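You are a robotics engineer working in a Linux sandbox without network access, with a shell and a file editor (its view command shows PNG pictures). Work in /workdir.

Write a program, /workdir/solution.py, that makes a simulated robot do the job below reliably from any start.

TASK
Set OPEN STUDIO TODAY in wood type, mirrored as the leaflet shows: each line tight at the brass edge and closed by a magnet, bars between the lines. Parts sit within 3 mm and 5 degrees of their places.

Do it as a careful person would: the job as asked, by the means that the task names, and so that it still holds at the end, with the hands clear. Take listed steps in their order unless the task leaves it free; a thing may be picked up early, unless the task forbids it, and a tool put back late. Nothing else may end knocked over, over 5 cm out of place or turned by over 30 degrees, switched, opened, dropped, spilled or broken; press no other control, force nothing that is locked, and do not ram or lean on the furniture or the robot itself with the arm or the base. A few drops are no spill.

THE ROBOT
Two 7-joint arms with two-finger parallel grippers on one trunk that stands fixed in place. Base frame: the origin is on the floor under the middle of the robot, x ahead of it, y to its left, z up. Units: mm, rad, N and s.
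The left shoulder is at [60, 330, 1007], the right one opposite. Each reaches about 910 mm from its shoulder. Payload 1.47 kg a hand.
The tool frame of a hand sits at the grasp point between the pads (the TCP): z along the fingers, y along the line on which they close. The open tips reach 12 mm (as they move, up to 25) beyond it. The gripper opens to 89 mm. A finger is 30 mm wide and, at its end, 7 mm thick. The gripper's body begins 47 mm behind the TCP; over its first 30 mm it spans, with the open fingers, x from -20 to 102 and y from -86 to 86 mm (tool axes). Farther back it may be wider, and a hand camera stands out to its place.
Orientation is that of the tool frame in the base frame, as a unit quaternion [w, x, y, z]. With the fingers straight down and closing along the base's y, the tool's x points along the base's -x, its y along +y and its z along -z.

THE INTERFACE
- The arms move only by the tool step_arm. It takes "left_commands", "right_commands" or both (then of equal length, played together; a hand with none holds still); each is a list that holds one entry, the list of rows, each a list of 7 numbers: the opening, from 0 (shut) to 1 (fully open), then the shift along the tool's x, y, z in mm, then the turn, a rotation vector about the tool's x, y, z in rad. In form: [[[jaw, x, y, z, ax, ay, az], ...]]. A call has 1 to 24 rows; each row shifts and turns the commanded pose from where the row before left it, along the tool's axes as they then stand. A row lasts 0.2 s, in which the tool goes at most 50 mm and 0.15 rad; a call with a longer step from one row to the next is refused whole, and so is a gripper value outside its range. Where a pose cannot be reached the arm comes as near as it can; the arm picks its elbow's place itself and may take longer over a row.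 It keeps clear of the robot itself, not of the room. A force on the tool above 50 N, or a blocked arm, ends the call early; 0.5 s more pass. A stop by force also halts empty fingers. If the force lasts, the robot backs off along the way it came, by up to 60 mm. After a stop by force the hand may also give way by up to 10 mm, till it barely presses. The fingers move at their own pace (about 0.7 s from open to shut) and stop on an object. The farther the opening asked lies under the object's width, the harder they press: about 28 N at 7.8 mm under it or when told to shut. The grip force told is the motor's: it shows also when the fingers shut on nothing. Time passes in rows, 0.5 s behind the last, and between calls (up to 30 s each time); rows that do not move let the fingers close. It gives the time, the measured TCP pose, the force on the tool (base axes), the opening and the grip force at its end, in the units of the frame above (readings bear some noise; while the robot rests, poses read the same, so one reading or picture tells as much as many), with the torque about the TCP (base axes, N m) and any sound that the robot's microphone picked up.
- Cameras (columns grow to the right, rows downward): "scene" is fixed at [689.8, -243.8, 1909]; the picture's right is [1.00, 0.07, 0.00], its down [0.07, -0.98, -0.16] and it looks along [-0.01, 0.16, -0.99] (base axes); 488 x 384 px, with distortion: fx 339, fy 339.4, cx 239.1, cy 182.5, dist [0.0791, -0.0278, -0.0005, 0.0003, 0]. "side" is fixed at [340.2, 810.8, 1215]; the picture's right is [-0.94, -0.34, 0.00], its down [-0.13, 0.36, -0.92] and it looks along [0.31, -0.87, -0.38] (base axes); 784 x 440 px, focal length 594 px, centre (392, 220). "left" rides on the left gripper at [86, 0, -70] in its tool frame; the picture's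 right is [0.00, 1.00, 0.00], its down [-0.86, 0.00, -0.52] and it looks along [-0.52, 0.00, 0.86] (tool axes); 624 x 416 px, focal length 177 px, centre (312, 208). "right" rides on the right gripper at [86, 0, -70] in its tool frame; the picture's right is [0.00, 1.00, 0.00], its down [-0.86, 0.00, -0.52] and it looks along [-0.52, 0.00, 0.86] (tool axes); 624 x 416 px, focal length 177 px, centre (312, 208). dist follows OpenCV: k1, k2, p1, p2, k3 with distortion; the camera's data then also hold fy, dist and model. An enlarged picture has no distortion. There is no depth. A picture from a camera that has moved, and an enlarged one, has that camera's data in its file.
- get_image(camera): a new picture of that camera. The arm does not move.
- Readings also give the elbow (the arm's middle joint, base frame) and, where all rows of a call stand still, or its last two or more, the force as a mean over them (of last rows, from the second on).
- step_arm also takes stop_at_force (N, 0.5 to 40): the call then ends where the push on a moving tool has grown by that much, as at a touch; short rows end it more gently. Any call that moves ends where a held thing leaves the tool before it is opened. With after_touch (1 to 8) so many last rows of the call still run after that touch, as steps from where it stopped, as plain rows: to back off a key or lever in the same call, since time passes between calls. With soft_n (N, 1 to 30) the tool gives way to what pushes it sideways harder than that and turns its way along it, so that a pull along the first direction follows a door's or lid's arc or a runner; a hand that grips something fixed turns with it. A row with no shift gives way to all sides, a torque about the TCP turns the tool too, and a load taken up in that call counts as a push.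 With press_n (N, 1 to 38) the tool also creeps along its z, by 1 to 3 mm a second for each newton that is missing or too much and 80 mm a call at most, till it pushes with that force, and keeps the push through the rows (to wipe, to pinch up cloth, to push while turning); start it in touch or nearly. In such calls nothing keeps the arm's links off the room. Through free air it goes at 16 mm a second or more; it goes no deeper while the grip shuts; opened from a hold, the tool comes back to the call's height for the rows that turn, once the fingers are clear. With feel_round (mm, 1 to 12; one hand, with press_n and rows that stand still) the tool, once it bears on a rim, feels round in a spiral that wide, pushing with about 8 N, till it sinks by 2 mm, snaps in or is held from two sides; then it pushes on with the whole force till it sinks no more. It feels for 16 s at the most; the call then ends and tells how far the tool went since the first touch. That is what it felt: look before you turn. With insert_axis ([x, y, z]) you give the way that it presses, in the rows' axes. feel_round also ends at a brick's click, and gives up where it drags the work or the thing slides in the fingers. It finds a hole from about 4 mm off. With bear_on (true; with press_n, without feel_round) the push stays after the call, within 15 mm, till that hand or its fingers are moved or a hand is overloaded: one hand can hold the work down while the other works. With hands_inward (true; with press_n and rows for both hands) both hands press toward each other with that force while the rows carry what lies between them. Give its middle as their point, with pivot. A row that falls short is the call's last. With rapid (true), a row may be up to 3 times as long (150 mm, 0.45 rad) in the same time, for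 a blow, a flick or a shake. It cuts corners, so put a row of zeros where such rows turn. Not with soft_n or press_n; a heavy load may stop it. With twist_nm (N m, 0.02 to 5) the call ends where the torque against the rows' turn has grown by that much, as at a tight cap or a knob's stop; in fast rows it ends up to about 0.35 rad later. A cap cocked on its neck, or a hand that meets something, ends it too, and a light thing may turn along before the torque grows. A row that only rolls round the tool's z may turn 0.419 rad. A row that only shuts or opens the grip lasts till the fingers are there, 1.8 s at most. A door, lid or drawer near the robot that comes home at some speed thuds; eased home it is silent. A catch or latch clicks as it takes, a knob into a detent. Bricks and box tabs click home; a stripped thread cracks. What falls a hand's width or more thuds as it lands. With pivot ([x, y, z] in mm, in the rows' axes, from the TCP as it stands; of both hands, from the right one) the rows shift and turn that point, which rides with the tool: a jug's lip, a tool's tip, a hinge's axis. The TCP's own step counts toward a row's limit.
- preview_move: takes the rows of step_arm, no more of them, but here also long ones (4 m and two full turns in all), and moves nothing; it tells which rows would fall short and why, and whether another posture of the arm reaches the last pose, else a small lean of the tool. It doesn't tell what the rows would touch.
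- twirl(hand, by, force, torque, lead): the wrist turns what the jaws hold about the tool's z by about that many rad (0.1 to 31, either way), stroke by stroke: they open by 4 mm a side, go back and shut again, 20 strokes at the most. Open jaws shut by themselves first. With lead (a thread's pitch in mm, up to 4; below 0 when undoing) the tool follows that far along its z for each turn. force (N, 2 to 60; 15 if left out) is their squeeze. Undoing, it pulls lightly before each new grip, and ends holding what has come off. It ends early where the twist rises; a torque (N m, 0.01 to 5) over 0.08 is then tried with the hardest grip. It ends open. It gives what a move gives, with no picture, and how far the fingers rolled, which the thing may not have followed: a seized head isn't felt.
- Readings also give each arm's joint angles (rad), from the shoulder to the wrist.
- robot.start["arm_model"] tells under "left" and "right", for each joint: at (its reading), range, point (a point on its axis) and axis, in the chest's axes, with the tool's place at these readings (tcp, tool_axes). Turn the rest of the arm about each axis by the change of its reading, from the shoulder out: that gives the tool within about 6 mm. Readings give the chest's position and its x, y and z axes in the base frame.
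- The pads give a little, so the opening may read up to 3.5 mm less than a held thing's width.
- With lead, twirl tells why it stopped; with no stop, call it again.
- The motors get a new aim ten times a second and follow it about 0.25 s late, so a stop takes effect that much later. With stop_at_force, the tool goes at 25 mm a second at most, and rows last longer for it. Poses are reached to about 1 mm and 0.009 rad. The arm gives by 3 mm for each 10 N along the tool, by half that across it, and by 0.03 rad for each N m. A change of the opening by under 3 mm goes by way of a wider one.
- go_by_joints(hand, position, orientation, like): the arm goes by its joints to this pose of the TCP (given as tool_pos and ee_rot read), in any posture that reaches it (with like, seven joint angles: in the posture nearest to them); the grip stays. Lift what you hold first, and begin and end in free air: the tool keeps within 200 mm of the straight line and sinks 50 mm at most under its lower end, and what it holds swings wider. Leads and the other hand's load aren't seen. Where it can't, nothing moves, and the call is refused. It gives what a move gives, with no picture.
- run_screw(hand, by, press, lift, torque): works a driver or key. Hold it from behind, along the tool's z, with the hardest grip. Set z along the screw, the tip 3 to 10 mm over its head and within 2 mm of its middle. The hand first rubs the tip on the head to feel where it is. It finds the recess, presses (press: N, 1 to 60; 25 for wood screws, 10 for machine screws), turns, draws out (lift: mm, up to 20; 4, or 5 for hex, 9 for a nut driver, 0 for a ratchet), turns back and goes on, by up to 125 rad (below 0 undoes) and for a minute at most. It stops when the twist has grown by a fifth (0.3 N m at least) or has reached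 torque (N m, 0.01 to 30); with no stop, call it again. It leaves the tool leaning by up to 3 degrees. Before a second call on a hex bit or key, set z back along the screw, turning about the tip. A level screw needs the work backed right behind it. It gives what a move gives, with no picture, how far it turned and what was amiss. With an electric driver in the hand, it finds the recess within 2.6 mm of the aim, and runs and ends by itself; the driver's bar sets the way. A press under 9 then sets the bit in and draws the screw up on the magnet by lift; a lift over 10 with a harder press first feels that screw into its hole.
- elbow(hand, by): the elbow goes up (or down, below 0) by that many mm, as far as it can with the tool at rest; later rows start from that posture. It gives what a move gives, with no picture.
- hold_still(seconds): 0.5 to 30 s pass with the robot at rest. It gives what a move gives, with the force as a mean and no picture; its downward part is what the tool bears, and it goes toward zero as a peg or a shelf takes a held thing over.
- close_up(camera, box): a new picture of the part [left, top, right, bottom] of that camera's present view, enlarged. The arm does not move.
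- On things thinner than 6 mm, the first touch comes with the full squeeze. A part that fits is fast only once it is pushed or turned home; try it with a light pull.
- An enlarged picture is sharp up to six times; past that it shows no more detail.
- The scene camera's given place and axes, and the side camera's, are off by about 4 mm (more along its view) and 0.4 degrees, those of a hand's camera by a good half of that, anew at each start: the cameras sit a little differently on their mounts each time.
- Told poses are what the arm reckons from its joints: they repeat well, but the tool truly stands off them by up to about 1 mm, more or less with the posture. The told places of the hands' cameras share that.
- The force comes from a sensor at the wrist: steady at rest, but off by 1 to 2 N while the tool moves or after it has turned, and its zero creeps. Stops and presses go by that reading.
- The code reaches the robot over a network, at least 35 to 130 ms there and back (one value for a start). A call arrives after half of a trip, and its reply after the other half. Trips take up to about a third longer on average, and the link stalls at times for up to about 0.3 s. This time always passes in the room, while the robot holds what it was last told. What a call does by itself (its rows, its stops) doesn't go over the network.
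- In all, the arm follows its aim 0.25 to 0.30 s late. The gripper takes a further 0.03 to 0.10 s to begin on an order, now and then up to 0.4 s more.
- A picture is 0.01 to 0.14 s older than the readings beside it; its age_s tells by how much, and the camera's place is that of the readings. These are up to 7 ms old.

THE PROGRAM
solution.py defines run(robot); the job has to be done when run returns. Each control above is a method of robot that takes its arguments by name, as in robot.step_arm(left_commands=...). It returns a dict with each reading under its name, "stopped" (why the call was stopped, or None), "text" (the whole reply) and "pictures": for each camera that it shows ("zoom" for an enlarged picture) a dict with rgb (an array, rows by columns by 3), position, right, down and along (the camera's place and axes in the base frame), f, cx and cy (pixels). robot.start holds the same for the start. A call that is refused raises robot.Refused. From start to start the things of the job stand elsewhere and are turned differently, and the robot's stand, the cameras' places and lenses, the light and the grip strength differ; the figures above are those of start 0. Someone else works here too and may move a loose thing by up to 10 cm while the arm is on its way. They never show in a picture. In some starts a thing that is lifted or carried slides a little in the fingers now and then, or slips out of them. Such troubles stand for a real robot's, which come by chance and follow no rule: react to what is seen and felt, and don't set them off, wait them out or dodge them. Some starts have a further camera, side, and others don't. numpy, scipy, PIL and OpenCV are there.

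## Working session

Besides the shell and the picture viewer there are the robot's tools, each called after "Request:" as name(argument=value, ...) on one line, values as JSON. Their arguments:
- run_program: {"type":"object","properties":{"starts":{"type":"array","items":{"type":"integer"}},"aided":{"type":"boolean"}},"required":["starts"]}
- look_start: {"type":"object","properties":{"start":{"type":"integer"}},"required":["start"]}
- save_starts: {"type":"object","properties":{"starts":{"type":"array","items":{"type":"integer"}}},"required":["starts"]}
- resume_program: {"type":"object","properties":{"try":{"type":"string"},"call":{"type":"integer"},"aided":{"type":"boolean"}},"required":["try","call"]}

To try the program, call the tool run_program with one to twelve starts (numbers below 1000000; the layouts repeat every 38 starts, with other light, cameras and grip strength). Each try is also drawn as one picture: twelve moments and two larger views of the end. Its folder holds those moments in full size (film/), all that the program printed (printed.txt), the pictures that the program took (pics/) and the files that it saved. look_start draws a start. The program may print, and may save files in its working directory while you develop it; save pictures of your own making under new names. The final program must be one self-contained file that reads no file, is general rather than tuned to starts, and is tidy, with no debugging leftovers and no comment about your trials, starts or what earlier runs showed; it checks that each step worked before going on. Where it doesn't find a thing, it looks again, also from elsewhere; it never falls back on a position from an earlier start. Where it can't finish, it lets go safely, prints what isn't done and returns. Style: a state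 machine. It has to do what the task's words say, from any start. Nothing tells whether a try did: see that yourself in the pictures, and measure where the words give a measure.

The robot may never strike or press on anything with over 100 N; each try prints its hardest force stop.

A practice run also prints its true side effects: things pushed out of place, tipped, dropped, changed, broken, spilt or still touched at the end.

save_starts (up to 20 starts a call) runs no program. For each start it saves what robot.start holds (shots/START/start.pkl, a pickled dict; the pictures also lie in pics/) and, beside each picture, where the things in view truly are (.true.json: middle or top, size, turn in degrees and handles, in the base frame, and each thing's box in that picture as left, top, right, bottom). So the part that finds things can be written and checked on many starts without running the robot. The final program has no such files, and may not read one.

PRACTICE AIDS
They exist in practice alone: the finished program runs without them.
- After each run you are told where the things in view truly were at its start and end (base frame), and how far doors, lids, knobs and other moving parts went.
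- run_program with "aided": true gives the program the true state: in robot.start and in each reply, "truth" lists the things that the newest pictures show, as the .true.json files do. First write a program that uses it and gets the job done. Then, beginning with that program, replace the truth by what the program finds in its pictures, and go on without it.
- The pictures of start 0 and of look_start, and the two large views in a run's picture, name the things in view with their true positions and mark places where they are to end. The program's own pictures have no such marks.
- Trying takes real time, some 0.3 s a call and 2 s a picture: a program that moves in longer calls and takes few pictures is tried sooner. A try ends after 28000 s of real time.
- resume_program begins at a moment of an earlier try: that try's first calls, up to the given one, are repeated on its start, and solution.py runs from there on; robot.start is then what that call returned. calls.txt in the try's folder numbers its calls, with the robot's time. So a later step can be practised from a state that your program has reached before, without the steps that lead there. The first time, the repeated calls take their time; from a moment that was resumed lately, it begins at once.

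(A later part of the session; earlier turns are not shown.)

```bash
cd /workdir && ls && wc -l src/*.py && cat dev/build.sh && cat src/10_head.py src/15_type.py src/20_geometry.py
```

```text
dev
pics
runs
shots
solution.py
src
src_017
src_018
start0
steps.txt
    38 src/10_head.py
    44 src/15_type.py
    85 src/20_geometry.py
   192 src/30_views.py
   159 src/40_press.py
    92 src/45_parts.py
   255 src/50_finding.py
   223 src/60_arm.py
   329 src/70_planning.py
   716 src/80_job.py
  2133 total
#!/bin/bash
# build.sh [final]
cd /workdir
if [ "$1" = final ]; then cat src/*.py | grep -v '# DBG$' | cat -s | python -c "
import sys,re
s=sys.stdin.read()
s=re.sub(r'\n\n(?=(def |class |@|# -----))',r'\n\n\n',s)
s=re.sub(r'(# -----[^\n]*)\n\n\n',r'\1\n\n',s)
sys.stdout.write(s)" > solution.py
else cat src/*.py > solution.py; fi
python -c "import ast;ast.parse(open('solution.py').read())" && wc -l solution.py
"""Sets OPEN STUDIO TODAY in wood type, in the order that the leaflet shows.

Lengths are in mm. The press's frame has its origin in the middle of the chase's floor, its x toward
the first line and its y away from the brass edge. A part's frame has its origin in the part's middle,
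its z toward the face and its y toward the head of the letter, or along a bar or magnet.
"""
from collections import Counter, namedtuple
from functools import lru_cache
from itertools import islice, product

import cv2
import numpy as np
from scipy.spatial.transform import Rotation

LINES = ("OPEN", "STUDIO", "TODAY")

# The press: a chase with a channel for each line, on a steel bed that lies on the desk.
WORK_HEIGHT = 762.0
BED_Z, DESK_Z = -4.0, -12.0
BED_HALF = (112.0, 355.0)
WALL_HEIGHT, CHAMFER = 12.0, 1.0
CHASE_INNER, CHASE_OUTER = (78.75, 100.0), (90.75, 106.0)
BRASS_Y = -92.0
PITCH = 58.5
TEETH = ((-78.75, -38.5), (-20.0, 20.0), (38.5, 78.75))
LEAFLET_SLOPE, LEAFLET_HEIGHT = 1.5, 260.0

# The hands.
FULL_OPENING = 89.0
PAD_HALF_WIDTH, PAD_THICKNESS = 15.0, 7.0
TIP_REACH = ((0, 22, 33, 44, 55, 67, 78, 89), (24.3, 24.8, 24.4, 23.4, 21.7, 19.1, 16.0, 12.1))
CAMERA_IN_TOOL = np.array([[0.0, -0.8562, -0.5166, 86.0],
                           [1.0, 0.0, 0.0, 0.0],
                           [0.0, -0.5166, 0.8562, -70.0],
                           [0.0, 0.0, 0.0, 1.0]])
SHOULDERS = {"left": np.array([60.0, 330.0, 1007.0]), "right": np.array([60.0, -330.0, 1007.0])}
ARM_SPAN, WRIST_BACK, WRIST_ASIDE = 649.0, 247.0, 76.0
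ELBOW_OUT, ELBOW_UP = (-2.4, 0.85, 2.3, 2.27, -0.6, 1.55, 1.3), (-0.5, -0.45, 0.0, 2.3, 0.0, 1.3, 0.7)

# The type: each block's width and the outlines of its raised, mirrored letter as x, y, x, y, ...
RELIEF, UNDERSIZE = 3.0, 0.2
TYPE = {
    "O": (26,
          (-2, 18.3, -5.9, 17.5, -8.8, 15.5, -10.7, 12.3, -11.4, 7.8, -11.4, -7.7, -10.6, -12.3, -8.6, -15.3, -5.8,
           -17.3, -2, -18.3, 2, -18.3, 5.8, -17.4, 8.7, -15.4, 10.7, -12.3, 11.4, -7.8, 11.4, 7.7, 10.6, 12.3, 8.7,
           15.4, 5.9, 17.4, 2, 18.3),
          (1.3, 14.1, 3.2, 13, 4.2, 10.1, 4.1, -10, 3.2, -13, 1.2, -14.1, -1.3, -14.1, -3.2, -13.2, -4.1, -10.2, -4.2,
           10.1, -3.2, 13, -1.2, 14.1)),
    "P": (23,
          (9.9, 18.4, 1, 18.3, -3, 17.7, -6.5, 15.9, -8.9, 12.8, -9.9, 8.5, -9.8, 2.4, -8, -2.8, -4.9, -5.6, -1, -6.8,
           3.4, -7.2, 3.5, -18.3, 9.9, -18.2),
          (3.5, -3.1, -0.1, -2.7, -2.4, -0.6, -3.2, 3.3, -3.2, 10, -2.1, 13, 0, 14.2, 3.4, 14.4)),
    "E": (20,
          (-8.4, 13.9, 1.8, 14, 1.8, 3, -6.2, 3, -6.2, -1.4, 1.8, -1.4, 1.8, -14, -8.4, -14, -8.4, -18.4, 8.5, -18.3,
           8.4, 18.4, -8.4, 18.3)),
    "N": (28,
          (-12.3, -18.4, -6.3, -18.3, 6.4, 5.5, 5.7, -4.1, 5.7, -18.2, 12.4, -18.2, 12.3, 18.3, 6.3, 18.3, -6.1, -5.8,
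           -5.6, 2.9, -5.5, 18.3, -12.3, 18.3)),
    "S": (22,
          (-3.9, 6.5, -3.7, 10.7, -2.6, 13.2, -0.5, 14.2, 2.1, 13.8, 3.5, 11.9, 3.2, 9.2, 1.3, 6.4, -6.1, -2.4, -8.7,
           -6.3, -9.4, -10.5, -8.4, -14.4, -5.7, -17, -2, -18.3, 2.3, -18.3, 6.2, -17.1, 8.5, -14.6, 9.4, -11.2, 8.8,
           -6.6, 4.3, -6.5, 3.9, -11.4, 2.4, -13.6, 0, -14.2, -2.5, -13.5, -3.4, -11.3, -2.9, -8.5, -0.9, -5.5, 5.7,
           2, 8.4, 5.9, 9.3, 10.5, 8, 14.7, 5.2, 17.3, 1.6, 18.4, -2.6, 18.3, -5.8, 17.1, -8, 14.9, -9.1, 11.4, -8.4,
           6.5)),
    "T": (21,
          (-8.9, 14, -2.8, 14, -2.8, -18.4, 2.9, -18.3, 2.9, 14, 8.9, 14.1, 8.9, 18.4, -8.9, 18.3)),
    "U": (27,
          (4.4, 18.4, 4.4, -9.6, 3.6, -12.8, 1.3, -14, -1.3, -14, -3.5, -12.8, -4.4, -9.6, -4.4, 18.3, -11.8, 18.4,
           -11.9, -8.1, -11, -12.7, -8.6, -15.8, -5.4, -17.6, -1.8, -18.3, 1.8, -18.2, 5.4, -17.6, 8.7, -15.9, 11,
           -12.8, 11.9, -8.1, 11.8, 18.4)),
    "D": (25,
          (10.9, 18.3, 1, 18.3, -3.3, 17.7, -7, 15.9, -9.7, 12.5, -10.8, 7.1, -10.8, -7.1, -9.8, -12.5, -7.1, -16.1,
           -3.3, -17.8, 1, -18.3, 10.9, -18.3),
          (4.1, -14.2, 0.3, -14, -2.4, -12.9, -3.7, -9, -3.6, 9.1, -2.4, 12.8, 0.3, 14.1, 4, 14.1)),
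    "I": (13,
          (-3.9, -18.5, 3.9, -18.5, 3.9, 18.5, -3.9, 18.5)),
    "A": (29,
          (-12.9, -18.4, -5.8, -18.3, -4.4, -11.8, 4.4, -11.8, 5.7, -18.3, 12.8, -18.3, 4, 18.4, -4, 18.2),
          (0, 10.9, 3.6, -7.5, -3.7, -7.8)),
    "Y": (24,
          (-2.9, -5.3, -2.9, -18.3, 2.9, -18.3, 2.9, -5.5, 10.3, 18.4, 4.6, 18.4, 0, 0.3, -4.7, 18.4, -10.3, 18.4)),
}


# --------------------------------------------------------------------------- geometry

X, Y, Z = np.eye(3)


def rotation(vector):
    return cv2.Rodrigues(np.asarray(vector, float))[0]


def rotation_vector(matrix):
    return Rotation.from_matrix(matrix).as_rotvec()


def turn(axis, degrees):
    return rotation(axis * np.radians(degrees))


def pose(R=np.eye(3), p=(0, 0, 0)):
    T = np.eye(4)
    T[:3, :3], T[:3, 3] = R, p
    return T


def inverse(T):
    return pose(T[:3, :3].T, -T[:3, :3].T @ T[:3, 3])


def apply(T, points):
    return np.asarray(points, float) @ T[:3, :3].T + T[:3, 3]


def twist(x):
    """The pose of a shift x[:3] and a rotation vector x[3:6]."""
    return pose(rotation(x[3:6]), x[:3])


def shifted(T, shift):
    return pose(T[:3, :3], T[:3, 3] + shift)


def heading(vector):
    return np.degrees(np.arctan2(vector[1], vector[0]))


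def wrapped(degrees):
    return (degrees + 180) % 360 - 180


def degrees_between(A, B):
    return np.degrees(np.arccos(np.clip((np.sum(A[:3, :3] * B[:3, :3]) - 1) / 2, -1, 1)))


def distance(A, B):
    return np.linalg.norm(A[:3, 3] - B[:3, 3])


def differ(A, B):
    return distance(A, B) > 0.01 or degrees_between(A, B) > 0.01


def corners(low, high):
    return np.array(list(product(*zip(low, high))), float)


def along(a, b, spacing):
    """Evenly spread points on the segment from a to b, its ends left out."""
    a, b = np.asarray(a, float), np.asarray(b, float)
    n = max(1, round(np.linalg.norm(b - a) / spacing))
    return a + (b - a) * ((np.arange(n) + 0.5) / n)[:, None]


def hidden(eye, points, boxes):
    """Which points lie behind one of the boxes, each given as (pose, low corner, high corner)."""
    result = np.zeros(len(points), bool)
    for T, low, high in boxes:
        back = inverse(T)
        start = apply(back, points)
        ray = apply(back, eye) - start
        ray[np.abs(ray) < 1e-9] = 1e-9
        t0, t1 = (np.asarray(low) - start) / ray, (np.asarray(high) - start) / ray
        enter, leave = np.minimum(t0, t1).max(1), np.maximum(t0, t1).min(1)
        result |= (enter < leave) & (enter < 1) & (leave * np.linalg.norm(ray, axis=1) > 0.6)
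    return result
```

```bash
cd /workdir && cat src/30_views.py src/40_press.py
```

```text
# --------------------------------------------------------------------------- pictures

class View:
    """A picture of a hand's camera, with the hand as it then stood."""

    def __init__(self, picture, arm):
        self.rgb = picture["rgb"].astype(np.float32)
        self.f = picture["f"]
        self.centre = np.array([picture["cx"], picture["cy"]]) - 0.5
        u, _, v = np.linalg.svd(np.c_[picture["right"], picture["down"], picture["along"]])
        self.told = arm.base @ pose(u @ v, picture["position"])
        self.tool, self.opening, self.lens = arm.tool, arm.opening, arm.lens
        self._smooth, self._masks = None, {}
        __import__("pickle").dump(dict(f=self.f, centre=self.centre, told=self.told, tool=self.tool, opening=self.opening, offset=self.lens.offset, gain=self.lens.gain, parts=[(p.kind.name, p.T) for p in JOB[0].parts]), open("views.pkl", "ab"))  # DBG

    @property
    def camera(self):
        return self.told @ self.lens.offset

    @property
    def smooth(self):
        """The picture without its grain and colour cast."""
        if self._smooth is None:
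            self._smooth = cv2.GaussianBlur(self.rgb, (0, 0), 0.9) * self.lens.gain
        return self._smooth

    def pixels(self, seen):
        """Where points given in the camera's frame show."""
        return seen[..., :2] / np.maximum(seen[..., 2:], 1.0) * self.f + self.centre

    def project(self, points):
        return self.pixels(apply(inverse(self.camera), points))

    def on_plane(self, pixels, z):
        """Where the rays through the pixels meet the level plane at height z."""
        flat = (np.asarray(pixels, float) - self.centre) / self.f
        ray = np.concatenate([flat, np.ones_like(flat[..., :1])], -1) @ self.camera[:3, :3].T
        eye = self.camera[:3, 3]
        return eye + ray * (z - eye[2]) / np.minimum(ray[..., 2:], -1e-3)

    def scale_at(self, point):
        """How many pixels a mm takes at a point."""
        return self.f / max((point - self.camera[:3, 3]) @ self.camera[:3, 2], 20.0)

    def contains(self, pixels, margin=3):
        size = np.array(self.rgb.shape[1::-1])
        return np.all((pixels >= margin) & (pixels < size - 1 - margin), -1)

    def plan(self, image, T, xs, ys):
        """The image as seen from above on the xy plane of T: rows along xs, columns along ys."""
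        grid = np.stack(np.broadcast_arrays(xs[:, None], ys[None, :], 0.0), -1)
        u = self.project(apply(T, grid)).astype(np.float32)
        return cv2.remap(image, u[..., 0], u[..., 1], cv2.INTER_LINEAR)

    def mask(self, material, shade=1.0):
        """The pixels that have a material's colour; with shade under 1, also in deep shadow."""
        if (material, shade) not in self._masks:
            self._masks[material, shade] = self._mask(material, shade)
        return self._masks[material, shade]

    def _mask(self, material, shade):
        r, g, b = np.moveaxis(self.smooth, -1, 0)
        warm = r - b
        hue = (g - b) / np.maximum(warm, 1)
        rich = warm / np.maximum(r, 1)
        if material == "red":
            return (r - g > 40 * shade) & (rich > 0.42 * shade ** 0.3) & (hue < 0.17)
        if material == "brown":
            return (warm > 18 * shade) & (rich > 0.36) & (hue >= 0.17) & (hue < 0.48)
        if material == "brass":
            return (warm > 40) & (rich > 0.62) & (hue > 0.6)
        if material == "paper":
            return (np.minimum(r, b) > 110) & (np.abs(rich) < 0.25)
        glaring = ((self.rgb[..., 0] > 235) | (r > 170) & (rich > 0.3 * shade ** 0.7)) & (warm > 22) & (hue > 0.5)
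        return (warm > 28 * shade) & (r > 58 * shade) & (rich > 0.3) & (hue >= 0.41 * shade ** 0.2) & (hue < 1.1) | glaring

    def finger_boxes(self):
        """The hand's own parts, as boxes that may hide things."""
        return [(self.tool, low, high) for low, high in hand_boxes(self.opening)[:SEEN_HAND_BOXES]]


class Lens:
    """How a hand's camera truly sits and tints, against what is told."""

    def __init__(self):
        self.offset = np.eye(4)
        self.gain = np.ones(3, np.float32)


Edges = namedtuple("Edges", "points tangents inward")
Fit = namedtuple("Fit", "x support count")
FIT_STEPS = np.array([0.01] * 3 + [1e-4] * 3)


def edge_profiles(view, T, edges, tint, reach):
    """The edge strength across each model edge, out to reach mm on both sides."""
    seen = apply(T, edges.points)
    u = view.pixels(seen)
    tangent = view.pixels(seen + 0.1 * edges.tangents @ T[:3, :3].T) - u
    normal = tangent[:, ::-1] * [1, -1] / np.maximum(np.linalg.norm(tangent, axis=1), 1e-9)[:, None]
    scale = view.f / np.maximum(seen[:, 2], 1.0)
    if tint is not None:
        inward = view.pixels(seen + 0.1 * edges.inward @ T[:3, :3].T) - u
        normal *= np.where((normal * inward).sum(1) < 0, -1, 1)[:, None]
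    half = int(np.clip(np.ceil(2 * reach * np.median(scale)), 4, 40))
    step = np.maximum(0.5, reach * scale / half)
    offsets = np.arange(-half - 1, half + 2) * step[:, None]
    at = (u[:, None] + offsets[..., None] * normal[:, None]).astype(np.float32)
    colours = cv2.remap(view.smooth, at[..., 0], at[..., 1], cv2.INTER_LINEAR, borderMode=cv2.BORDER_REPLICATE)
    if tint is None:
        level = np.log(colours + 12)
        strength = np.linalg.norm(level[:, 2:] - level[:, :-2], axis=-1) * 100
    else:
        level = colours @ np.float32(tint)
        strength = np.maximum(level[:, 2:] - level[:, :-2], 0)
    return u, normal, scale, offsets[:, 1:-1], strength


def nearest_edges(offsets, strength, floor):
    """The offset of the best edge in each profile, and whether there is a clear one."""
    closeness = 1 - 0.5 * np.linspace(-1, 1, strength.shape[1]) ** 2
    peak = np.zeros_like(strength, bool)
    peak[:, 1:-1] = (strength[:, 1:-1] >= strength[:, :-2]) & (strength[:, 1:-1] > strength[:, 2:])
    best = np.clip(np.argmax(strength * peak * closeness, 1), 1, strength.shape[1] - 2)
    rows = np.arange(len(best))
    left, mid, right = (strength[rows, best + k] for k in (-1, 0, 1))
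    fraction = np.clip(0.5 * (right - left) / np.maximum(2 * mid - left - right, 1e-6), -0.5, 0.5)
    offset = offsets[rows, best] + fraction * (offsets[:, 1] - offsets[:, 0])
    return offset, peak[rows, best] & (mid > floor)


def fit_edges(model, views, place, spread, reaches, blockers=(), start=None):
    """Fits parameters x, of prior spread `spread`, so that the model's edges lie on the pictures' edges.

    place(x, view) gives the model's pose in the view's camera frame. Each entry of reaches is one
    round, and tells how far (mm) edges are sought in it. Parameters come in sixes, as for twist().
    """
    spread = np.asarray(spread, float)
    free = np.flatnonzero(spread)
    x = np.zeros(len(spread)) if start is None else np.array(start, float)
    steps = np.resize(FIT_STEPS, len(x))
    sets, support, count = [], 0.0, 0
    for turn_number, reach in enumerate(reaches):
        if turn_number % 3 == 0:
            sets = [visible_edges(model, view, place(x, view), blockers) for view in views]
        jacobians, residuals, found, close = [], [], [], []
        for view, edges in zip(views, sets):
            if len(edges.points) < 4:
                continue
            u, normal, scale, offsets, strength = edge_profiles(view, place(x, view), edges, model.tint, reach)
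            offset, clear = nearest_edges(offsets, strength, model.edge_floor)
            columns = []
            for i in free:
                nudged = x.copy()
                nudged[i] += steps[i]
                moved = view.pixels(apply(place(nudged, view), edges.points)) - u
                columns.append((moved * normal).sum(1) / scale / steps[i])
            jacobians.append(np.array(columns).T)
            residuals.append(offset / scale)
            found.append(clear)
            close.append(clear & (np.abs(offset) < np.maximum(0.45 * scale, 1.2)))
        if not residuals:
            return Fit(x, 0.0, 0)
        J, r, found = np.vstack(jacobians), np.concatenate(residuals), np.concatenate(found)
        support, count = float(np.concatenate(close).mean()), len(r)
        width = max(0.3 * reach, 0.12)
        prior = 1 / spread[free] ** 2
        change = np.zeros(len(free))
        for k in range(4):
            weight = found / (1 + ((r - J @ change) / (width * (3 if k == 0 else 1))) ** 2) / (4 * width ** 2)
            change = np.linalg.solve(J.T @ (J * weight[:, None]) + np.diag(prior),
                                     J.T @ (weight * r) - prior * x[free])
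        x[free] += change
    return Fit(x, support, count)


def visible_edges(model, view, T, blockers):
    """The model's edges that the view should show when the model has pose T in the camera's frame."""
    edges = model.edges(view, T, blockers)
    seen = apply(T, edges.points)
    keep = view.contains(view.pixels(seen)) & (seen[:, 2] > 20)
    keep &= ~hidden(view.camera[:3, 3], apply(view.camera, seen), view.finger_boxes() + list(blockers))
    return Edges(*(array[keep] for array in edges))


def fit_pose(model, views, T, spread, reaches, blockers=()):
    """Refines the pose T of a model; spread is along and about the model's own axes."""
    seen = {id(view): inverse(view.camera) @ T for view in views}
    fit = fit_edges(model, views, lambda x, view: seen[id(view)] @ twist(x), spread, reaches, blockers)
    return T @ twist(fit.x), fit


# --------------------------------------------------------------------------- the chase

def chase_boxes(T=np.eye(4), top=WALL_HEIGHT):
    (xi, yi), (xo, yo) = CHASE_INNER, CHASE_OUTER
    spans = [((xi, xo), (-yo, yo)), ((-xi, xi), (yi, yo))] + [(tooth, (-BRASS_Y, yi)) for tooth in TEETH]
    return [(T, (min(s * x0, s * x1), min(s * y0, s * y1), BED_Z), (max(s * x0, s * x1), max(s * y0, s * y1), top))
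            for (x0, x1), (y0, y1) in spans for s in (1, -1)]


def walls_near(point):
    return chase_boxes() if np.all(np.abs(point[:2]) < np.add(CHASE_OUTER, 50)) else []


class ChaseEdges:
    """Every crease of the chase, of whatever shade."""

    tint, edge_floor = None, 2.5

    def __init__(self):
        (xi, yi), (xo, yo), h, c, face = CHASE_INNER, CHASE_OUTER, WALL_HEIGHT, CHAMFER, -BRASS_Y
        lines = [((x, -88, z), (x, 88, z), 4) for x, z in ((xi, 0), (xi, h - c), (xi + c, h), (xo - c, h))]
        lines += [((-77, y, h), (77, y, h), 4) for y in (yi + c, yo - c)]
        for a, b in TEETH:
            lines += [((a + 2, y, z), (b - 2, y, z), 3) for y, z in ((face, 0), (face, h - c), (face + c, h))]
            for x, inward in ((a, 1), (b, -1)):
                if abs(x) < xi:
                    lines += [((x + inward * c, face + 1.5, h), (x + inward * c, yi - 0.5, h), 1.5),
                              ((x, face + 0.5, 0), (x, yi - 0.5, 0), 2), ((x, face, 1), (x, face, h - 2), 2)]
        points = [along(a, b, spacing) for a, b, spacing in lines]
        tangents = np.vstack([np.tile(np.subtract(b, a) / np.linalg.norm(np.subtract(b, a)), (len(p), 1))
                              for (a, b, _), p in zip(lines, points)])
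        points = np.vstack(points)
        self.points = np.vstack([points, points * [-1, -1, 1]])
        self.tangents = np.vstack([tangents, tangents * [-1, -1, 1]])
        self.solids = chase_boxes(top=WALL_HEIGHT - CHAMFER)

    def edges(self, view, T, _):
        keep = ~hidden(inverse(T)[:3, 3], self.points, self.solids)
        return Edges(self.points[keep], self.tangents[keep], self.tangents[keep])


class BrassEdges:
    """The outlines of the three brass pieces."""

    tint, edge_floor = (0.0, 1.0, -1.0), 4.0

    def __init__(self):
        self.pieces = [BoxOutline((a, -CHASE_INNER[1], 0), (b, BRASS_Y, WALL_HEIGHT - 0.3), 2.0) for a, b in TEETH]
        self.solids = chase_boxes(top=WALL_HEIGHT - CHAMFER)[:4]

    def edges(self, view, T, _):
        eye = inverse(T)[:3, 3]
        edges = Edges(*map(np.vstack, zip(*(piece.seen_from(eye) for piece in self.pieces))))
        keep = ~hidden(eye, edges.points, self.solids)
        return Edges(*(array[keep] for array in edges))


class BoxOutline:
    """Points on the twelve edges of a box, which may be rounded."""

    def __init__(self, low, high, spacing, end_spacing=None, rounding=0.0):
        self.corners, self.rounding = corners(low, high), rounding
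        middle, half = (np.add(low, high) / 2, np.subtract(high, low) / 2)
        rows = []
        for i, s, t in product(range(3), (1, -1), (1, -1)):
            axis, first, second = np.eye(3)[i], s * np.eye(3)[i - 1], t * np.eye(3)[i - 2]
            through, extent = middle + (first + second) * half, axis * (half - 0.7 - rounding)
            step = end_spacing if end_spacing and half[i] < half.max() else spacing
            rows += [(p, axis, first, second) for p in along(through - extent, through + extent, step)]
        self.points, self.tangents, self.first, self.second = np.moveaxis(np.array(rows), 1, 0)

    def seen_from(self, eye, without_base=False):
        """The outline of the faces that are turned to the eye, if need be without the base."""
        ray = eye - self.points
        faces = [((normal * ray).sum(1) > 0) & ~(without_base & (normal[:, 2] < 0)) for normal in (self.first, self.second)]
        rim = faces[0] != faces[1]
        inward, outward = -(self.first + self.second)[rim], np.cross(self.tangents[rim], ray[rim])
        outward /= -np.linalg.norm(outward, axis=1, keepdims=True) * np.sign((outward * inward).sum(1, keepdims=True))
        points = self.points[rim] + self.rounding * (inward + outward)
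        if without_base:
            base = inward[:, 2] > 0
            points[base], inward[base] = self.points[rim][base], Z
        return Edges(points, self.tangents[rim], inward)


CHASE, BRASS = ChaseEdges(), BrassEdges()
CHASE_CORNERS = corners((-CHASE_OUTER[0], -CHASE_OUTER[1], 0), (*CHASE_OUTER, WALL_HEIGHT))


def chase_guesses(view, z, count=3):
    """Poses at which the view shows three brass pieces in a row, with a bare floor beside them."""
    cell, reach = 2.0, 420.0
    middle = view.on_plane(np.array(view.rgb.shape[1::-1]) / 2, z)
    ticks = np.arange(-reach, reach, cell)
    brass = view.plan(view.mask("brass").astype(np.float32), pose(p=middle + 8 * Z), ticks, ticks)
    r, _, b = np.moveaxis(view.smooth, -1, 0)
    tinted = view.plan(((r - b > 30) | (r + b < 70)).astype(np.float32), pose(p=middle), ticks, ticks)
    near = np.arange(-110.0, 111.0, cell)
    grid = np.stack(np.broadcast_arrays(near[:, None], near[None, :], 0.0), -1)
    guesses = []
    for yaw in range(0, 360, 4):
        x, y, _ = np.moveaxis(np.abs(grid @ turn(Z, yaw)), -1, 0)
        piece = (y < 4.5) & ((x < 20) | (x > 38.5) & (x < 79))
        around = (y < 14) & (x < 92) & ~piece
        score = cv2.filter2D(brass, -1, np.float32(piece / piece.sum() - around / around.sum()))
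        i, j = np.unravel_index(score.argmax(), score.shape)
        T = pose(turn(Z, yaw), middle + [ticks[i], ticks[j], 0]) @ pose(p=(0, 4 - BRASS_Y, 0))
        floor = apply(T, along((0, -70, 0), (0, 80, 0), 4)[:, None] + along((-65, 0, 0), (65, 0, 0), 8)) - middle
        cells = np.clip(((floor[..., :2] + reach) / cell).astype(int), 0, len(ticks) - 1)
        guesses.append((score[i, j] - tinted[cells[..., 0], cells[..., 1]].mean(), T))
    guesses.sort(key=lambda guess: -guess[0])
    chosen = []
    for score, T in guesses:
        if score > 0.1 and all(distance(T, other) > 40 for other in chosen):
            chosen.append(T)
    return chosen[:count]


def fit_chase_coarsely(view, T):
    """The chase's level pose in a view, from a guess that may be some mm and degrees off."""
    T, _ = fit_pose(BRASS, [view], T, (15, 15, 0, 0, 0, 0.1), (9, 6, 4))
    T, _ = fit_pose(CHASE, [view], T, (3, 3, 6, 0, 0, 0.03), (4, 3, 2, 1.5))
    return fit_pose(CHASE, [view], T, (3, 3, 6, 0, 0, 0.02), (2, 1.5, 1, 0.7, 0.5))


def fit_chase_closely(views, blockers):
    """The chase's pose where it should be at the origin. Its ends have like edges side by side, so each is tried."""
    guesses = [pose(p=shift * Y) for shift in (0, -2.5, 2.5, -5, 5)] + [fit_chase_coarsely(views[0], np.eye(4))[0]]
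    fits = [fit_pose(CHASE, views, T, (1.5, 1.5, 0.7, 0, 0, 0.004), (1.5, 1.0, 0.7, 0.6, 0.5), blockers) for T in guesses]
    return max(fits, key=lambda fit: fit[1].support - 0.015 * min(np.linalg.norm(fit[0][:3, 3]), 10))


def calibrate_lens(views, T):
    """Sets the lens's offset from views of the chase at several rolls; gives the chase's pose and the fit."""
    lens = views[0].lens
    start = {id(view): inverse(view.camera) @ T for view in views}

    def place(x, view):
        return inverse(twist(x[:6])) @ start[id(view)] @ twist(x[6:])

    spread = (3, 3, 3, 0.005, 0.005, 0.005, 10, 10, 3, 0, 0, 0.05)
    fit = fit_edges(BRASS, views, place, spread, (8, 6, 4, 3, 2, 1.5))
    fit = fit_edges(CHASE, views, place, spread, (2, 1.5, 1, 0.8, 0.6, 0.5, 0.5), start=fit.x)
    lens.offset = lens.offset @ twist(fit.x[:6])
    return T @ twist(fit.x[6:]), fit


def balance_white(views, T):
    """Sets the lens's gain so that the chase's floor shows grey."""
    floor = apply(T, along((-60, 0, 0), (60, 0, 0), 10)[:, None] + along((0, -70, 0), (0, 70, 0), 10)).reshape(-1, 3)
    samples = []
    for view in views:
        u = view.project(floor)
        u = u[view.contains(u) & ~hidden(view.camera[:3, 3], floor, view.finger_boxes())].astype(int)
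        samples.append(view.rgb[u[:, 1], u[:, 0]])
    shade = np.median(np.vstack(samples), 0)
    views[0].lens.gain = np.float32(shade.mean() / shade)
```

```bash
cd /workdir && cat src/45_parts.py src/50_finding.py
```

```text
# --------------------------------------------------------------------------- the parts

class Kind:
    """The shape and looks of one kind of part: a box, with a raised letter on it if it is type."""

    edge_floor = 4.0

    def __init__(self, name, size, material, tint, outlines=(), foot=0.0, rounding=0.0):
        self.name, self.size, self.material, self.tint = name, np.array(size, float), material, tint
        self.low, self.high = -self.size / 2, self.size / 2
        self.outlines = [np.reshape(outline, (-1, 2)).astype(float) for outline in outlines]
        self.body_low, self.body_high = self.low + [0, 0, foot], self.high.copy()
        self.reversible = name in ("bar", "magnet", "O", "I", "N", "S")
        if self.outlines:
            self.body_high[2] -= RELIEF
            sides = [(a, b) for outline in self.outlines for a, b in zip(outline, np.roll(outline, -1, 0))]
            points = [along(a, b, 1.3) for a, b in sides]
            tangents = np.vstack([np.tile((b - a) / np.linalg.norm(b - a), (len(p), 1))
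                                  for (a, b), p in zip(sides, points)])
            self.ink = Edges(*(np.pad(array, ((0, 0), (0, 1)))
                               for array in (np.vstack(points), tangents, tangents[:, ::-1] * [1, -1])))
        self.body = BoxOutline(self.body_low, self.body_high, max(1.3, self.size[1] / 50), 1.0, rounding)
        ticks = [np.linspace(low + 1, high - 1, 14) for low, high in zip(self.body_low, self.body_high)]
        faces = [(k, sign, np.array(list(product(*ticks[:k], [bound[k]], *ticks[k + 1:]))))
                 for k in range(3) for sign, bound in ((-1, self.body_low), (1, self.body_high))]
        self.skin = np.vstack([points for _, _, points in faces])
        self.skin_normals = np.vstack([np.tile(sign * np.eye(3)[k] * np.prod(np.delete(self.size, k)), (len(points), 1))
                                       for k, sign, points in faces])

    def box(self, T):
        return T, self.low, self.high

    def corners(self, T):
        return apply(T, corners(self.low, self.high))

    def shows_foot(self, eye):
        return self.low[2] < self.body_low[2] > eye[2]

    def outline(self, view, T):
        """The outline in pixels of the part's body at pose T in the camera's frame."""
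        return cv2.convexHull(view.pixels(apply(T, self.body.corners)).astype(np.float32))[:, 0]

    def draw(self, view, T, canvas, origin=(0, 0), scale=1.0):
        """Paints 1 where the part shows its material and 2 where it shows ink or a steel foot."""
        def fixed(u):
            return np.round(((u - origin + 0.5) * scale - 0.5) * 16).astype(np.int32)

        cv2.fillConvexPoly(canvas, fixed(self.outline(view, T)), 1, shift=4)
        if self.shows_foot(inverse(T)[:3, 3]):
            foot = view.pixels(apply(T, corners(self.low, (*self.high[:2], self.body_low[2]))))
            cv2.fillConvexPoly(canvas, fixed(cv2.convexHull(np.float32(foot))[:, 0]), 2, shift=4)
        if self.outlines and inverse(T)[2, 3] > self.body_high[2]:
            for z in np.linspace(self.body_high[2], self.high[2], 3):
                shapes = [view.pixels(apply(T, np.c_[o, np.full(len(o), z)])) for o in self.outlines]
                cv2.fillPoly(canvas, [fixed(shape) for shape in shapes], 2, shift=4)
        return canvas

    def edges(self, view, T, others):
        """The edges that show at pose T in the camera's frame; wood has no outline against wood or brass."""
        eye = inverse(T)[:3, 3]
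        edges = self.body.seen_from(eye, self.shows_foot(eye))
        walls = walls_near((view.camera @ T)[:3, 3])
        keep = ~hidden(view.camera[:3, 3], apply(view.camera @ T, edges.points), walls)
        if self.material != "red":
            beyond = apply(view.camera @ T, eye + 1.4 * (edges.points - edges.inward - eye))
            keep &= ~hidden(view.camera[:3, 3], beyond, list(others) + walls[5::2])
        edges = Edges(*(array[keep] for array in edges))
        if not self.outlines or eye[2] <= self.body_high[2]:
            return edges
        ink = self.ink.points.copy()
        facing = ((eye - ink) * self.ink.inward).sum(1) > 0
        ink[:, 2] = np.where(facing, self.body_high[2], self.high[2])
        edges = Edges(*map(np.vstack, zip(edges, (ink, self.ink.tangents, self.ink.inward))))
        canvas = self.draw(view, T, np.zeros(view.rgb.shape[:2], np.uint8))
        seen = apply(T, edges.points)
        u = view.pixels(seen)
        tangent = view.pixels(seen + 0.1 * edges.tangents @ T[:3, :3].T) - u
        normal = tangent[:, ::-1] * [1, -1] / np.maximum(np.linalg.norm(tangent, axis=1), 1e-9)[:, None]
        inward = view.pixels(seen + 0.1 * edges.inward @ T[:3, :3].T) - u
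        normal *= np.sign((normal * inward).sum(1))[:, None] * max(2.0, 0.45 * view.f / T[2, 3])
        inside, outside = (np.clip(np.round(u + s * normal), 0, np.array(canvas.shape[::-1]) - 1).astype(int)
                           for s in (1, -1))
        keep = (canvas[inside[:, 1], inside[:, 0]] == 1) & (canvas[outside[:, 1], outside[:, 0]] != 1)
        return Edges(*(array[keep] for array in edges))


LETTERS = {name: Kind(name, (width, 40, 23), "wood", (1.0, 0.0, -0.75), outlines)
           for name, (width, *outlines) in TYPE.items()}
MAGNET = Kind("magnet", (24, 36, 22), "red", (1.0, -1.0, 0.0), foot=3.5, rounding=1.5)
BAR = Kind("bar", (18, 199, 12), "brown", (1.0, -0.4, -0.6), rounding=1.2)


# --------------------------------------------------------------------------- finding parts

KINDS = {"wood": list(LETTERS.values()), "red": [MAGNET], "brown": [BAR]}
UPRIGHT = (np.eye(3),)
FALLEN = (turn(Y, 90), turn(Y, -90), turn(X, 90), turn(X, -90), turn(X, 180))
PLAUSIBLE, SEEN, LIKELY, SURE = 0.42, 0.62, 0.72, 0.88
DEEP_SHADE = 0.4


class Part:
    """A part, where it was last seen, and how well it then matched the picture (0 to 1)."""

    def __init__(self, kind, T, match):
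        self.kind, self.T, self.match = kind, T, match
        self.doubted = False

    @property
    def box(self):
        return self.kind.box(self.T)

    @property
    def place(self):
        return self.T[:3, 3]

    @property
    def upright(self):
        return self.T[2, 2] > 0.75

    def __str__(self):
        return "{} at ({:.0f}, {:.0f})".format(self.kind.name, *self.place[:2])


def in_chase(point):
    return bool(np.all(np.abs(point[:2]) < CHASE_OUTER))


def ground(point):
    """The height of what lies under a point: the chase's floor, the bed or the desk."""
    if in_chase(point):
        return 0.0
    return BED_Z if np.all(np.abs(point[:2]) < BED_HALF) else DESK_Z


def up_axis(T):
    """The axis of the frame T that points most nearly up, in that frame."""
    k = np.abs(T[2, :3]).argmax()
    return np.eye(3)[k] * np.sign(T[2, k])


def levelled(T):
    """The orientation of T without its slight tilt."""
    up = T[:3, :3] @ up_axis(T)
    axis = np.cross(up, Z)
    return rotation(axis * np.arccos(min(up[2], 1.0)) / max(np.linalg.norm(axis), 1e-9)) @ T[:3, :3]


def slopes_at(spot):
    """The ways in which a part may lie at a spot, as (tilt, height under its middle): flat, or on the bed's edge."""
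    slopes = [(np.eye(3), ground(spot))]
    for k in range(2):
        beyond = np.abs(spot[:2]) - BED_HALF
        if abs(beyond[k]) < 22 and beyond[1 - k] < 15:
            outward = np.eye(3)[k] * np.sign(spot[k])
            slopes.append((turn(np.cross(Z, outward), 17), BED_Z - 2))
    return slopes


def perches_at(spot):
    """The ways in which a part may lie on other things, or lean on them, as (tilt, height under its middle)."""
    return [(np.eye(3), ground(spot) + 17)] + [(turn(axis, 27), ground(spot) + 10) for axis in (X, -X, Y, -Y)]


def covered(view, boxes, margin=0.0):
    """The pixels of a view that the boxes cover."""
    canvas = np.zeros(view.rgb.shape[:2], np.uint8)
    back = inverse(view.camera)
    for T, low, high in boxes:
        seen = apply(back @ T, corners(np.subtract(low, margin), np.add(high, margin)))
        if seen[:, 2].min() > 5:
            cv2.fillConvexPoly(canvas, cv2.convexHull(np.round(view.pixels(seen)).astype(np.int32)), 1)
    return canvas > 0


def blobs(view, mask, least_area):
    """The patches of a mask that cover at least so many square mm, as (spot on the press, pixels), largest first."""
    joined = cv2.morphologyEx(mask.astype(np.uint8), cv2.MORPH_CLOSE, np.ones((3, 3)))
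    count, labels, stats, middles = cv2.connectedComponentsWithStats(joined)
    found = []
    for i in 1 + np.argsort(-stats[1:, cv2.CC_STAT_AREA]):
        if stats[i, cv2.CC_STAT_AREA] < 12:
            break
        spot = view.on_plane(middles[i], 6.0)
        if stats[i, cv2.CC_STAT_AREA] / view.scale_at(spot) ** 2 >= least_area:
            found.append((spot, labels == i))
    return found


def likeness(view, kind, T, others):
    """How well the colours on a part at T agree with the picture, and how much of the part shows."""
    eye = view.camera[:3, 3]
    weight = np.maximum(((apply(inverse(T), eye) - kind.skin) * kind.skin_normals).sum(1), 0)
    points, weight = apply(T, kind.skin[weight > 0]), weight[weight > 0] / weight.sum()
    u = view.project(points)
    shows = view.contains(u) & ~hidden(eye, points, view.finger_boxes() + walls_near(T[:3, 3]) + list(others))
    columns, rows = np.round(u[shows]).astype(int).T
    drawn = kind.draw(view, inverse(view.camera) @ T, np.zeros(view.rgb.shape[:2], np.uint8))
    agreement = 1.0
    for label, agreeing, rim in ((1, view.mask(kind.material, DEEP_SHADE), 0.4), (2, ~view.mask(kind.material), 1.3)):
        size = 1 + 2 * max(1, round(rim * view.scale_at(T[:3, 3])))
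        share = weight[shows] * cv2.erode(np.uint8(drawn == label), np.ones((size, size)))[rows, columns]
        agreement *= (share @ agreeing[rows, columns] + 0.01) / (share.sum() + 0.01)
    return agreement, weight[shows].sum()


def judged(view, kind, T, fit, others):
    """A part at a fitted pose, with its match to the view."""
    agreement, shown = likeness(view, kind, T, others)
    return Part(kind, T, fit.support * agreement if fit.count >= 20 and shown > 0.25 else 0.0)


def flush(view, T, others):
    """A bar's pose T, slid along its length to where the picture has its ends."""
    ticks = np.arange(-260, 261)
    points = apply(T, ticks[:, None] * Y + BAR.high @ np.abs(up_axis(T)) * up_axis(T))
    u = view.project(points)
    shows = view.contains(u) & ~hidden(view.camera[:3, 3], points, view.finger_boxes() + list(others))
    columns, rows = np.round(u[shows]).astype(int).T
    votes = np.zeros(len(ticks))
    votes[shows] = 2.0 * view.mask("brown", DEEP_SHADE)[rows, columns] - 1
    score = np.convolve(votes, np.ones(int(BAR.size[1])), "same") - 0.05 * np.abs(ticks) + 4 * (ticks == 0)
    return T @ pose(p=ticks[score.argmax()] * Y)


def refined(view, kind, T, others=(), reach=8.0):
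    """A part fitted to a view from a guess T; if it seems to stand flat, it is fitted as standing flat."""
    T = flush(view, T, others) if kind is BAR else T
    reaches = [r for r in (8.0, 5.0, 3.5, 2.5) if r <= min(reach, kind.size.max() / 7)]
    T, _ = fit_pose(kind, [view], T, (6, 6, 6, 0.12, 0.12, 0.2), reaches + [2.0, 1.5], others)
    T, fit = fit_pose(kind, [view], T, (4, 4, 4, 0.15, 0.15, 0.15), (1.5, 1.0, 0.7), others)
    best = judged(view, kind, T, fit, others)
    up, eye, points = up_axis(T), view.camera[:3, 3], kind.corners(T)
    if best.match < 0.3:
        return best
    sunk = min(map(ground, points)) - points[:, 2].min()
    best.match *= np.clip(1.4 - 0.1 * sunk, 0.3, 1.0)
    heights = {ground(T[:3, 3] + shift) + kind.high @ np.abs(up) for shift in (3 * X, -3 * X, 3 * Y, -3 * Y)}
    height = min(heights, key=lambda z: abs(z - T[2, 3]))
    if T[2, :3] @ up > np.cos(np.radians(25)) and T[2, 3] - height < 0.05 * np.linalg.norm(eye - T[:3, 3]):
        flat = pose(levelled(T), eye + (T[:3, 3] - eye) * (height - eye[2]) / (T[2, 3] - eye[2]))
        spread = np.r_[3 - 2.97 * np.abs(up), 0.1 * np.abs(up)]
        flat = judged(view, kind, *fit_pose(kind, [view], flat, spread, (2.0, 1.5, 1.0, 0.7), others), others)
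        allowance = 0.25 if sunk > 1 and in_chase(T[:3, 3]) else 0.1 if degrees_between(flat.T, T) < 5 else 0.03
        if flat.match > best.match - allowance:
            return flat
    return best


def confirmed(views, part, others):
    """The part with its match lowered as far as its colours disagree with further views."""
    scores = [likeness(view, part.kind, refined(view, part.kind, part.T, others, 3.5).T, others) for view in views]
    agreements = [agreement for agreement, shown in scores if shown > 0.4]
    return Part(part.kind, part.T, part.match * np.mean(agreements or [1.0]))


def held_part(view, kind, T, others):
    """A part fitted between the fingers from a guess T.

    It counts as swung in them only if that fits clearly better; a magnet's outline does not tell.
    """
    view.opening += 5
    T = flush(view, T, others) if kind is BAR else T
    closing = np.abs(np.round(view.tool[:3, 1] @ T[:3, :3]))
    spreads = [np.r_[5 - 4 * closing, 0.01 + swing * closing] for swing in (0.004, 0.15)]
    firm, swung = (judged(view, kind, *fit_pose(kind, [view], T, spread, (5, 3.5, 2.5, 1.5, 1, 0.7, 0.5), others), others)
                   for spread in spreads)
    return swung if kind is not MAGNET and swung.match > firm.match + 0.04 else firm


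def best_guesses(view, kinds, attitudes, slopes, spot, blob, unknown):
    """The poses at which drawings of the kinds best cover a blob, tried at every turn about the upright."""
    radius = max(np.linalg.norm(kind.high) for kind in kinds)
    scale = min(1.0, 30 / radius / view.scale_at(spot))
    rows, columns = np.nonzero(blob)
    half = int(radius * view.scale_at(spot) * scale * 1.3) + 3
    border = 1.7 * half / scale
    origin = np.array([columns.min(), rows.min()]) - border
    size = ((np.array([np.ptp(columns), np.ptp(rows)]) + 2 * border) * scale).astype(int) + 1
    evidence = 0.5 * view.mask(kinds[0].material) + 0.5 * view.mask(kinds[0].material, 0.6)
    evidence = cv2.GaussianBlur(np.float32(np.where(unknown, 0.5, evidence)), (0, 0), 0.4 / scale)
    warp = np.c_[scale * np.eye(2), (0.5 - origin) * scale - 0.5]
    evidence = cv2.warpAffine(evidence, warp, tuple(size), borderValue=0.5)
    ticks = [origin[k] + (np.arange(size[k] - 2 * half) + half + 0.5) / scale - 0.5 for k in (0, 1)]
    back, middle = inverse(view.camera), view.project(spot)
    corner = middle - (half + 0.5) / scale + 0.5
    weights = np.float32([0.0, 2.0, -1.2, -0.5])
    guesses = []
    for kind, attitude, (tilt, floor) in product(kinds, attitudes, slopes):
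        z = floor + kind.high @ np.abs(attitude[2])
        half_turn = kind.reversible and abs(attitude[2, 2]) > 0.5
        scores = []
        for yaw in range(0, 180 if half_turn else 360, 10):
            R = tilt @ turn(Z, yaw) @ attitude
            drawn = kind.draw(view, back @ pose(R, view.on_plane(middle, z)),
                              np.zeros((2 * half + 1,) * 2, np.uint8), corner, scale)
            drawn[(cv2.dilate(drawn, np.ones((5, 5))) > 0) & (drawn == 0)] = 3
            _, score, _, (i, j) = cv2.minMaxLoc(cv2.matchTemplate(evidence, weights[drawn], cv2.TM_CCORR))
            scores.append((score - np.sum(drawn == 1), kind, pose(R, view.on_plane((ticks[0][i], ticks[1][j]), z))))
        guesses += [guess for k, guess in enumerate(scores)
                    if guess[0] >= max(scores[k - 1][0], scores[k + 1 - len(scores)][0])]
    guesses.sort(key=lambda guess: -guess[0])
    return [guess[1:] for guess in guesses[:2 + len(kinds) // 2 + len(slopes) + len(attitudes)]]


def bar_guesses(view, spot, blob):
    """Poses of a bar along a blob, lying on the ground or on other things."""
    pixels = np.argwhere(blob)[::3, ::-1]
    for rise in (0.0, WALL_HEIGHT, 2 * WALL_HEIGHT):
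        points = view.on_plane(pixels, ground(spot) + BAR.high[2] + rise)
        way = np.linalg.eigh(np.cov(points.T))[1][:, 2]
        yield BAR, pose(turn(Z, heading(way) + 90), points.mean(0))


def recognise(views, material, spot, blob, others, unknown, missing=()):
    """The part that best explains a blob of the first view, or None. Missing kinds may also lie over, or on something."""
    searches = [(KINDS[material], UPRIGHT, slopes_at(spot))]
    if missing:
        searches += [(missing, FALLEN, slopes_at(spot))] + [(missing, ways, perches_at(spot)) for ways in (UPRIGHT, FALLEN)]
    rounds = [bar_guesses(views[0], spot, blob)] if material == "brown" else (
        best_guesses(views[0], *search, spot, blob, unknown) for search in searches)
    best = Part(None, None, 0.0)
    for guesses in rounds:
        for kind, T in guesses:
            part = refined(views[0], kind, T, others)
            part = confirmed(views[1:], part, others) if part.match > 0.6 else part
            if part.match > best.match:
                best = part
        if best.match >= SURE:
            break
    return best if best.match >= LIKELY else None


def leaflet_boxes(view):
    """Steps that enclose the leaflet, which leans back from its foot behind the bed."""
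    xs, ys = np.arange(BED_HALF[0] + 2, 260.0, 2), np.arange(-600.0, 600.0, 2)
    paper = view.plan(np.uint8(view.mask("paper")), pose(p=DESK_Z * Z), xs, ys)
    count, labels, stats, _ = cv2.connectedComponentsWithStats(cv2.morphologyEx(paper, cv2.MORPH_CLOSE, np.ones((5, 5))))
    if count < 2 or stats[1:, cv2.CC_STAT_WIDTH].max() < 100:
        return []
    rows, columns = np.nonzero(labels == 1 + stats[1:, cv2.CC_STAT_WIDTH].argmax())
    foot = xs[int(np.percentile(rows, 0.5))]
    span = ys[columns[xs[rows] < foot + 16]]
    return [(np.eye(4), (foot + back - 2, span.min() - 4, DESK_Z), (foot + back + 10, span.max() + 4, DESK_Z + rise))
            for back in range(0, 200, 10) for rise in [min(LEAFLET_SLOPE * (back + 10), LEAFLET_HEIGHT)]]
```

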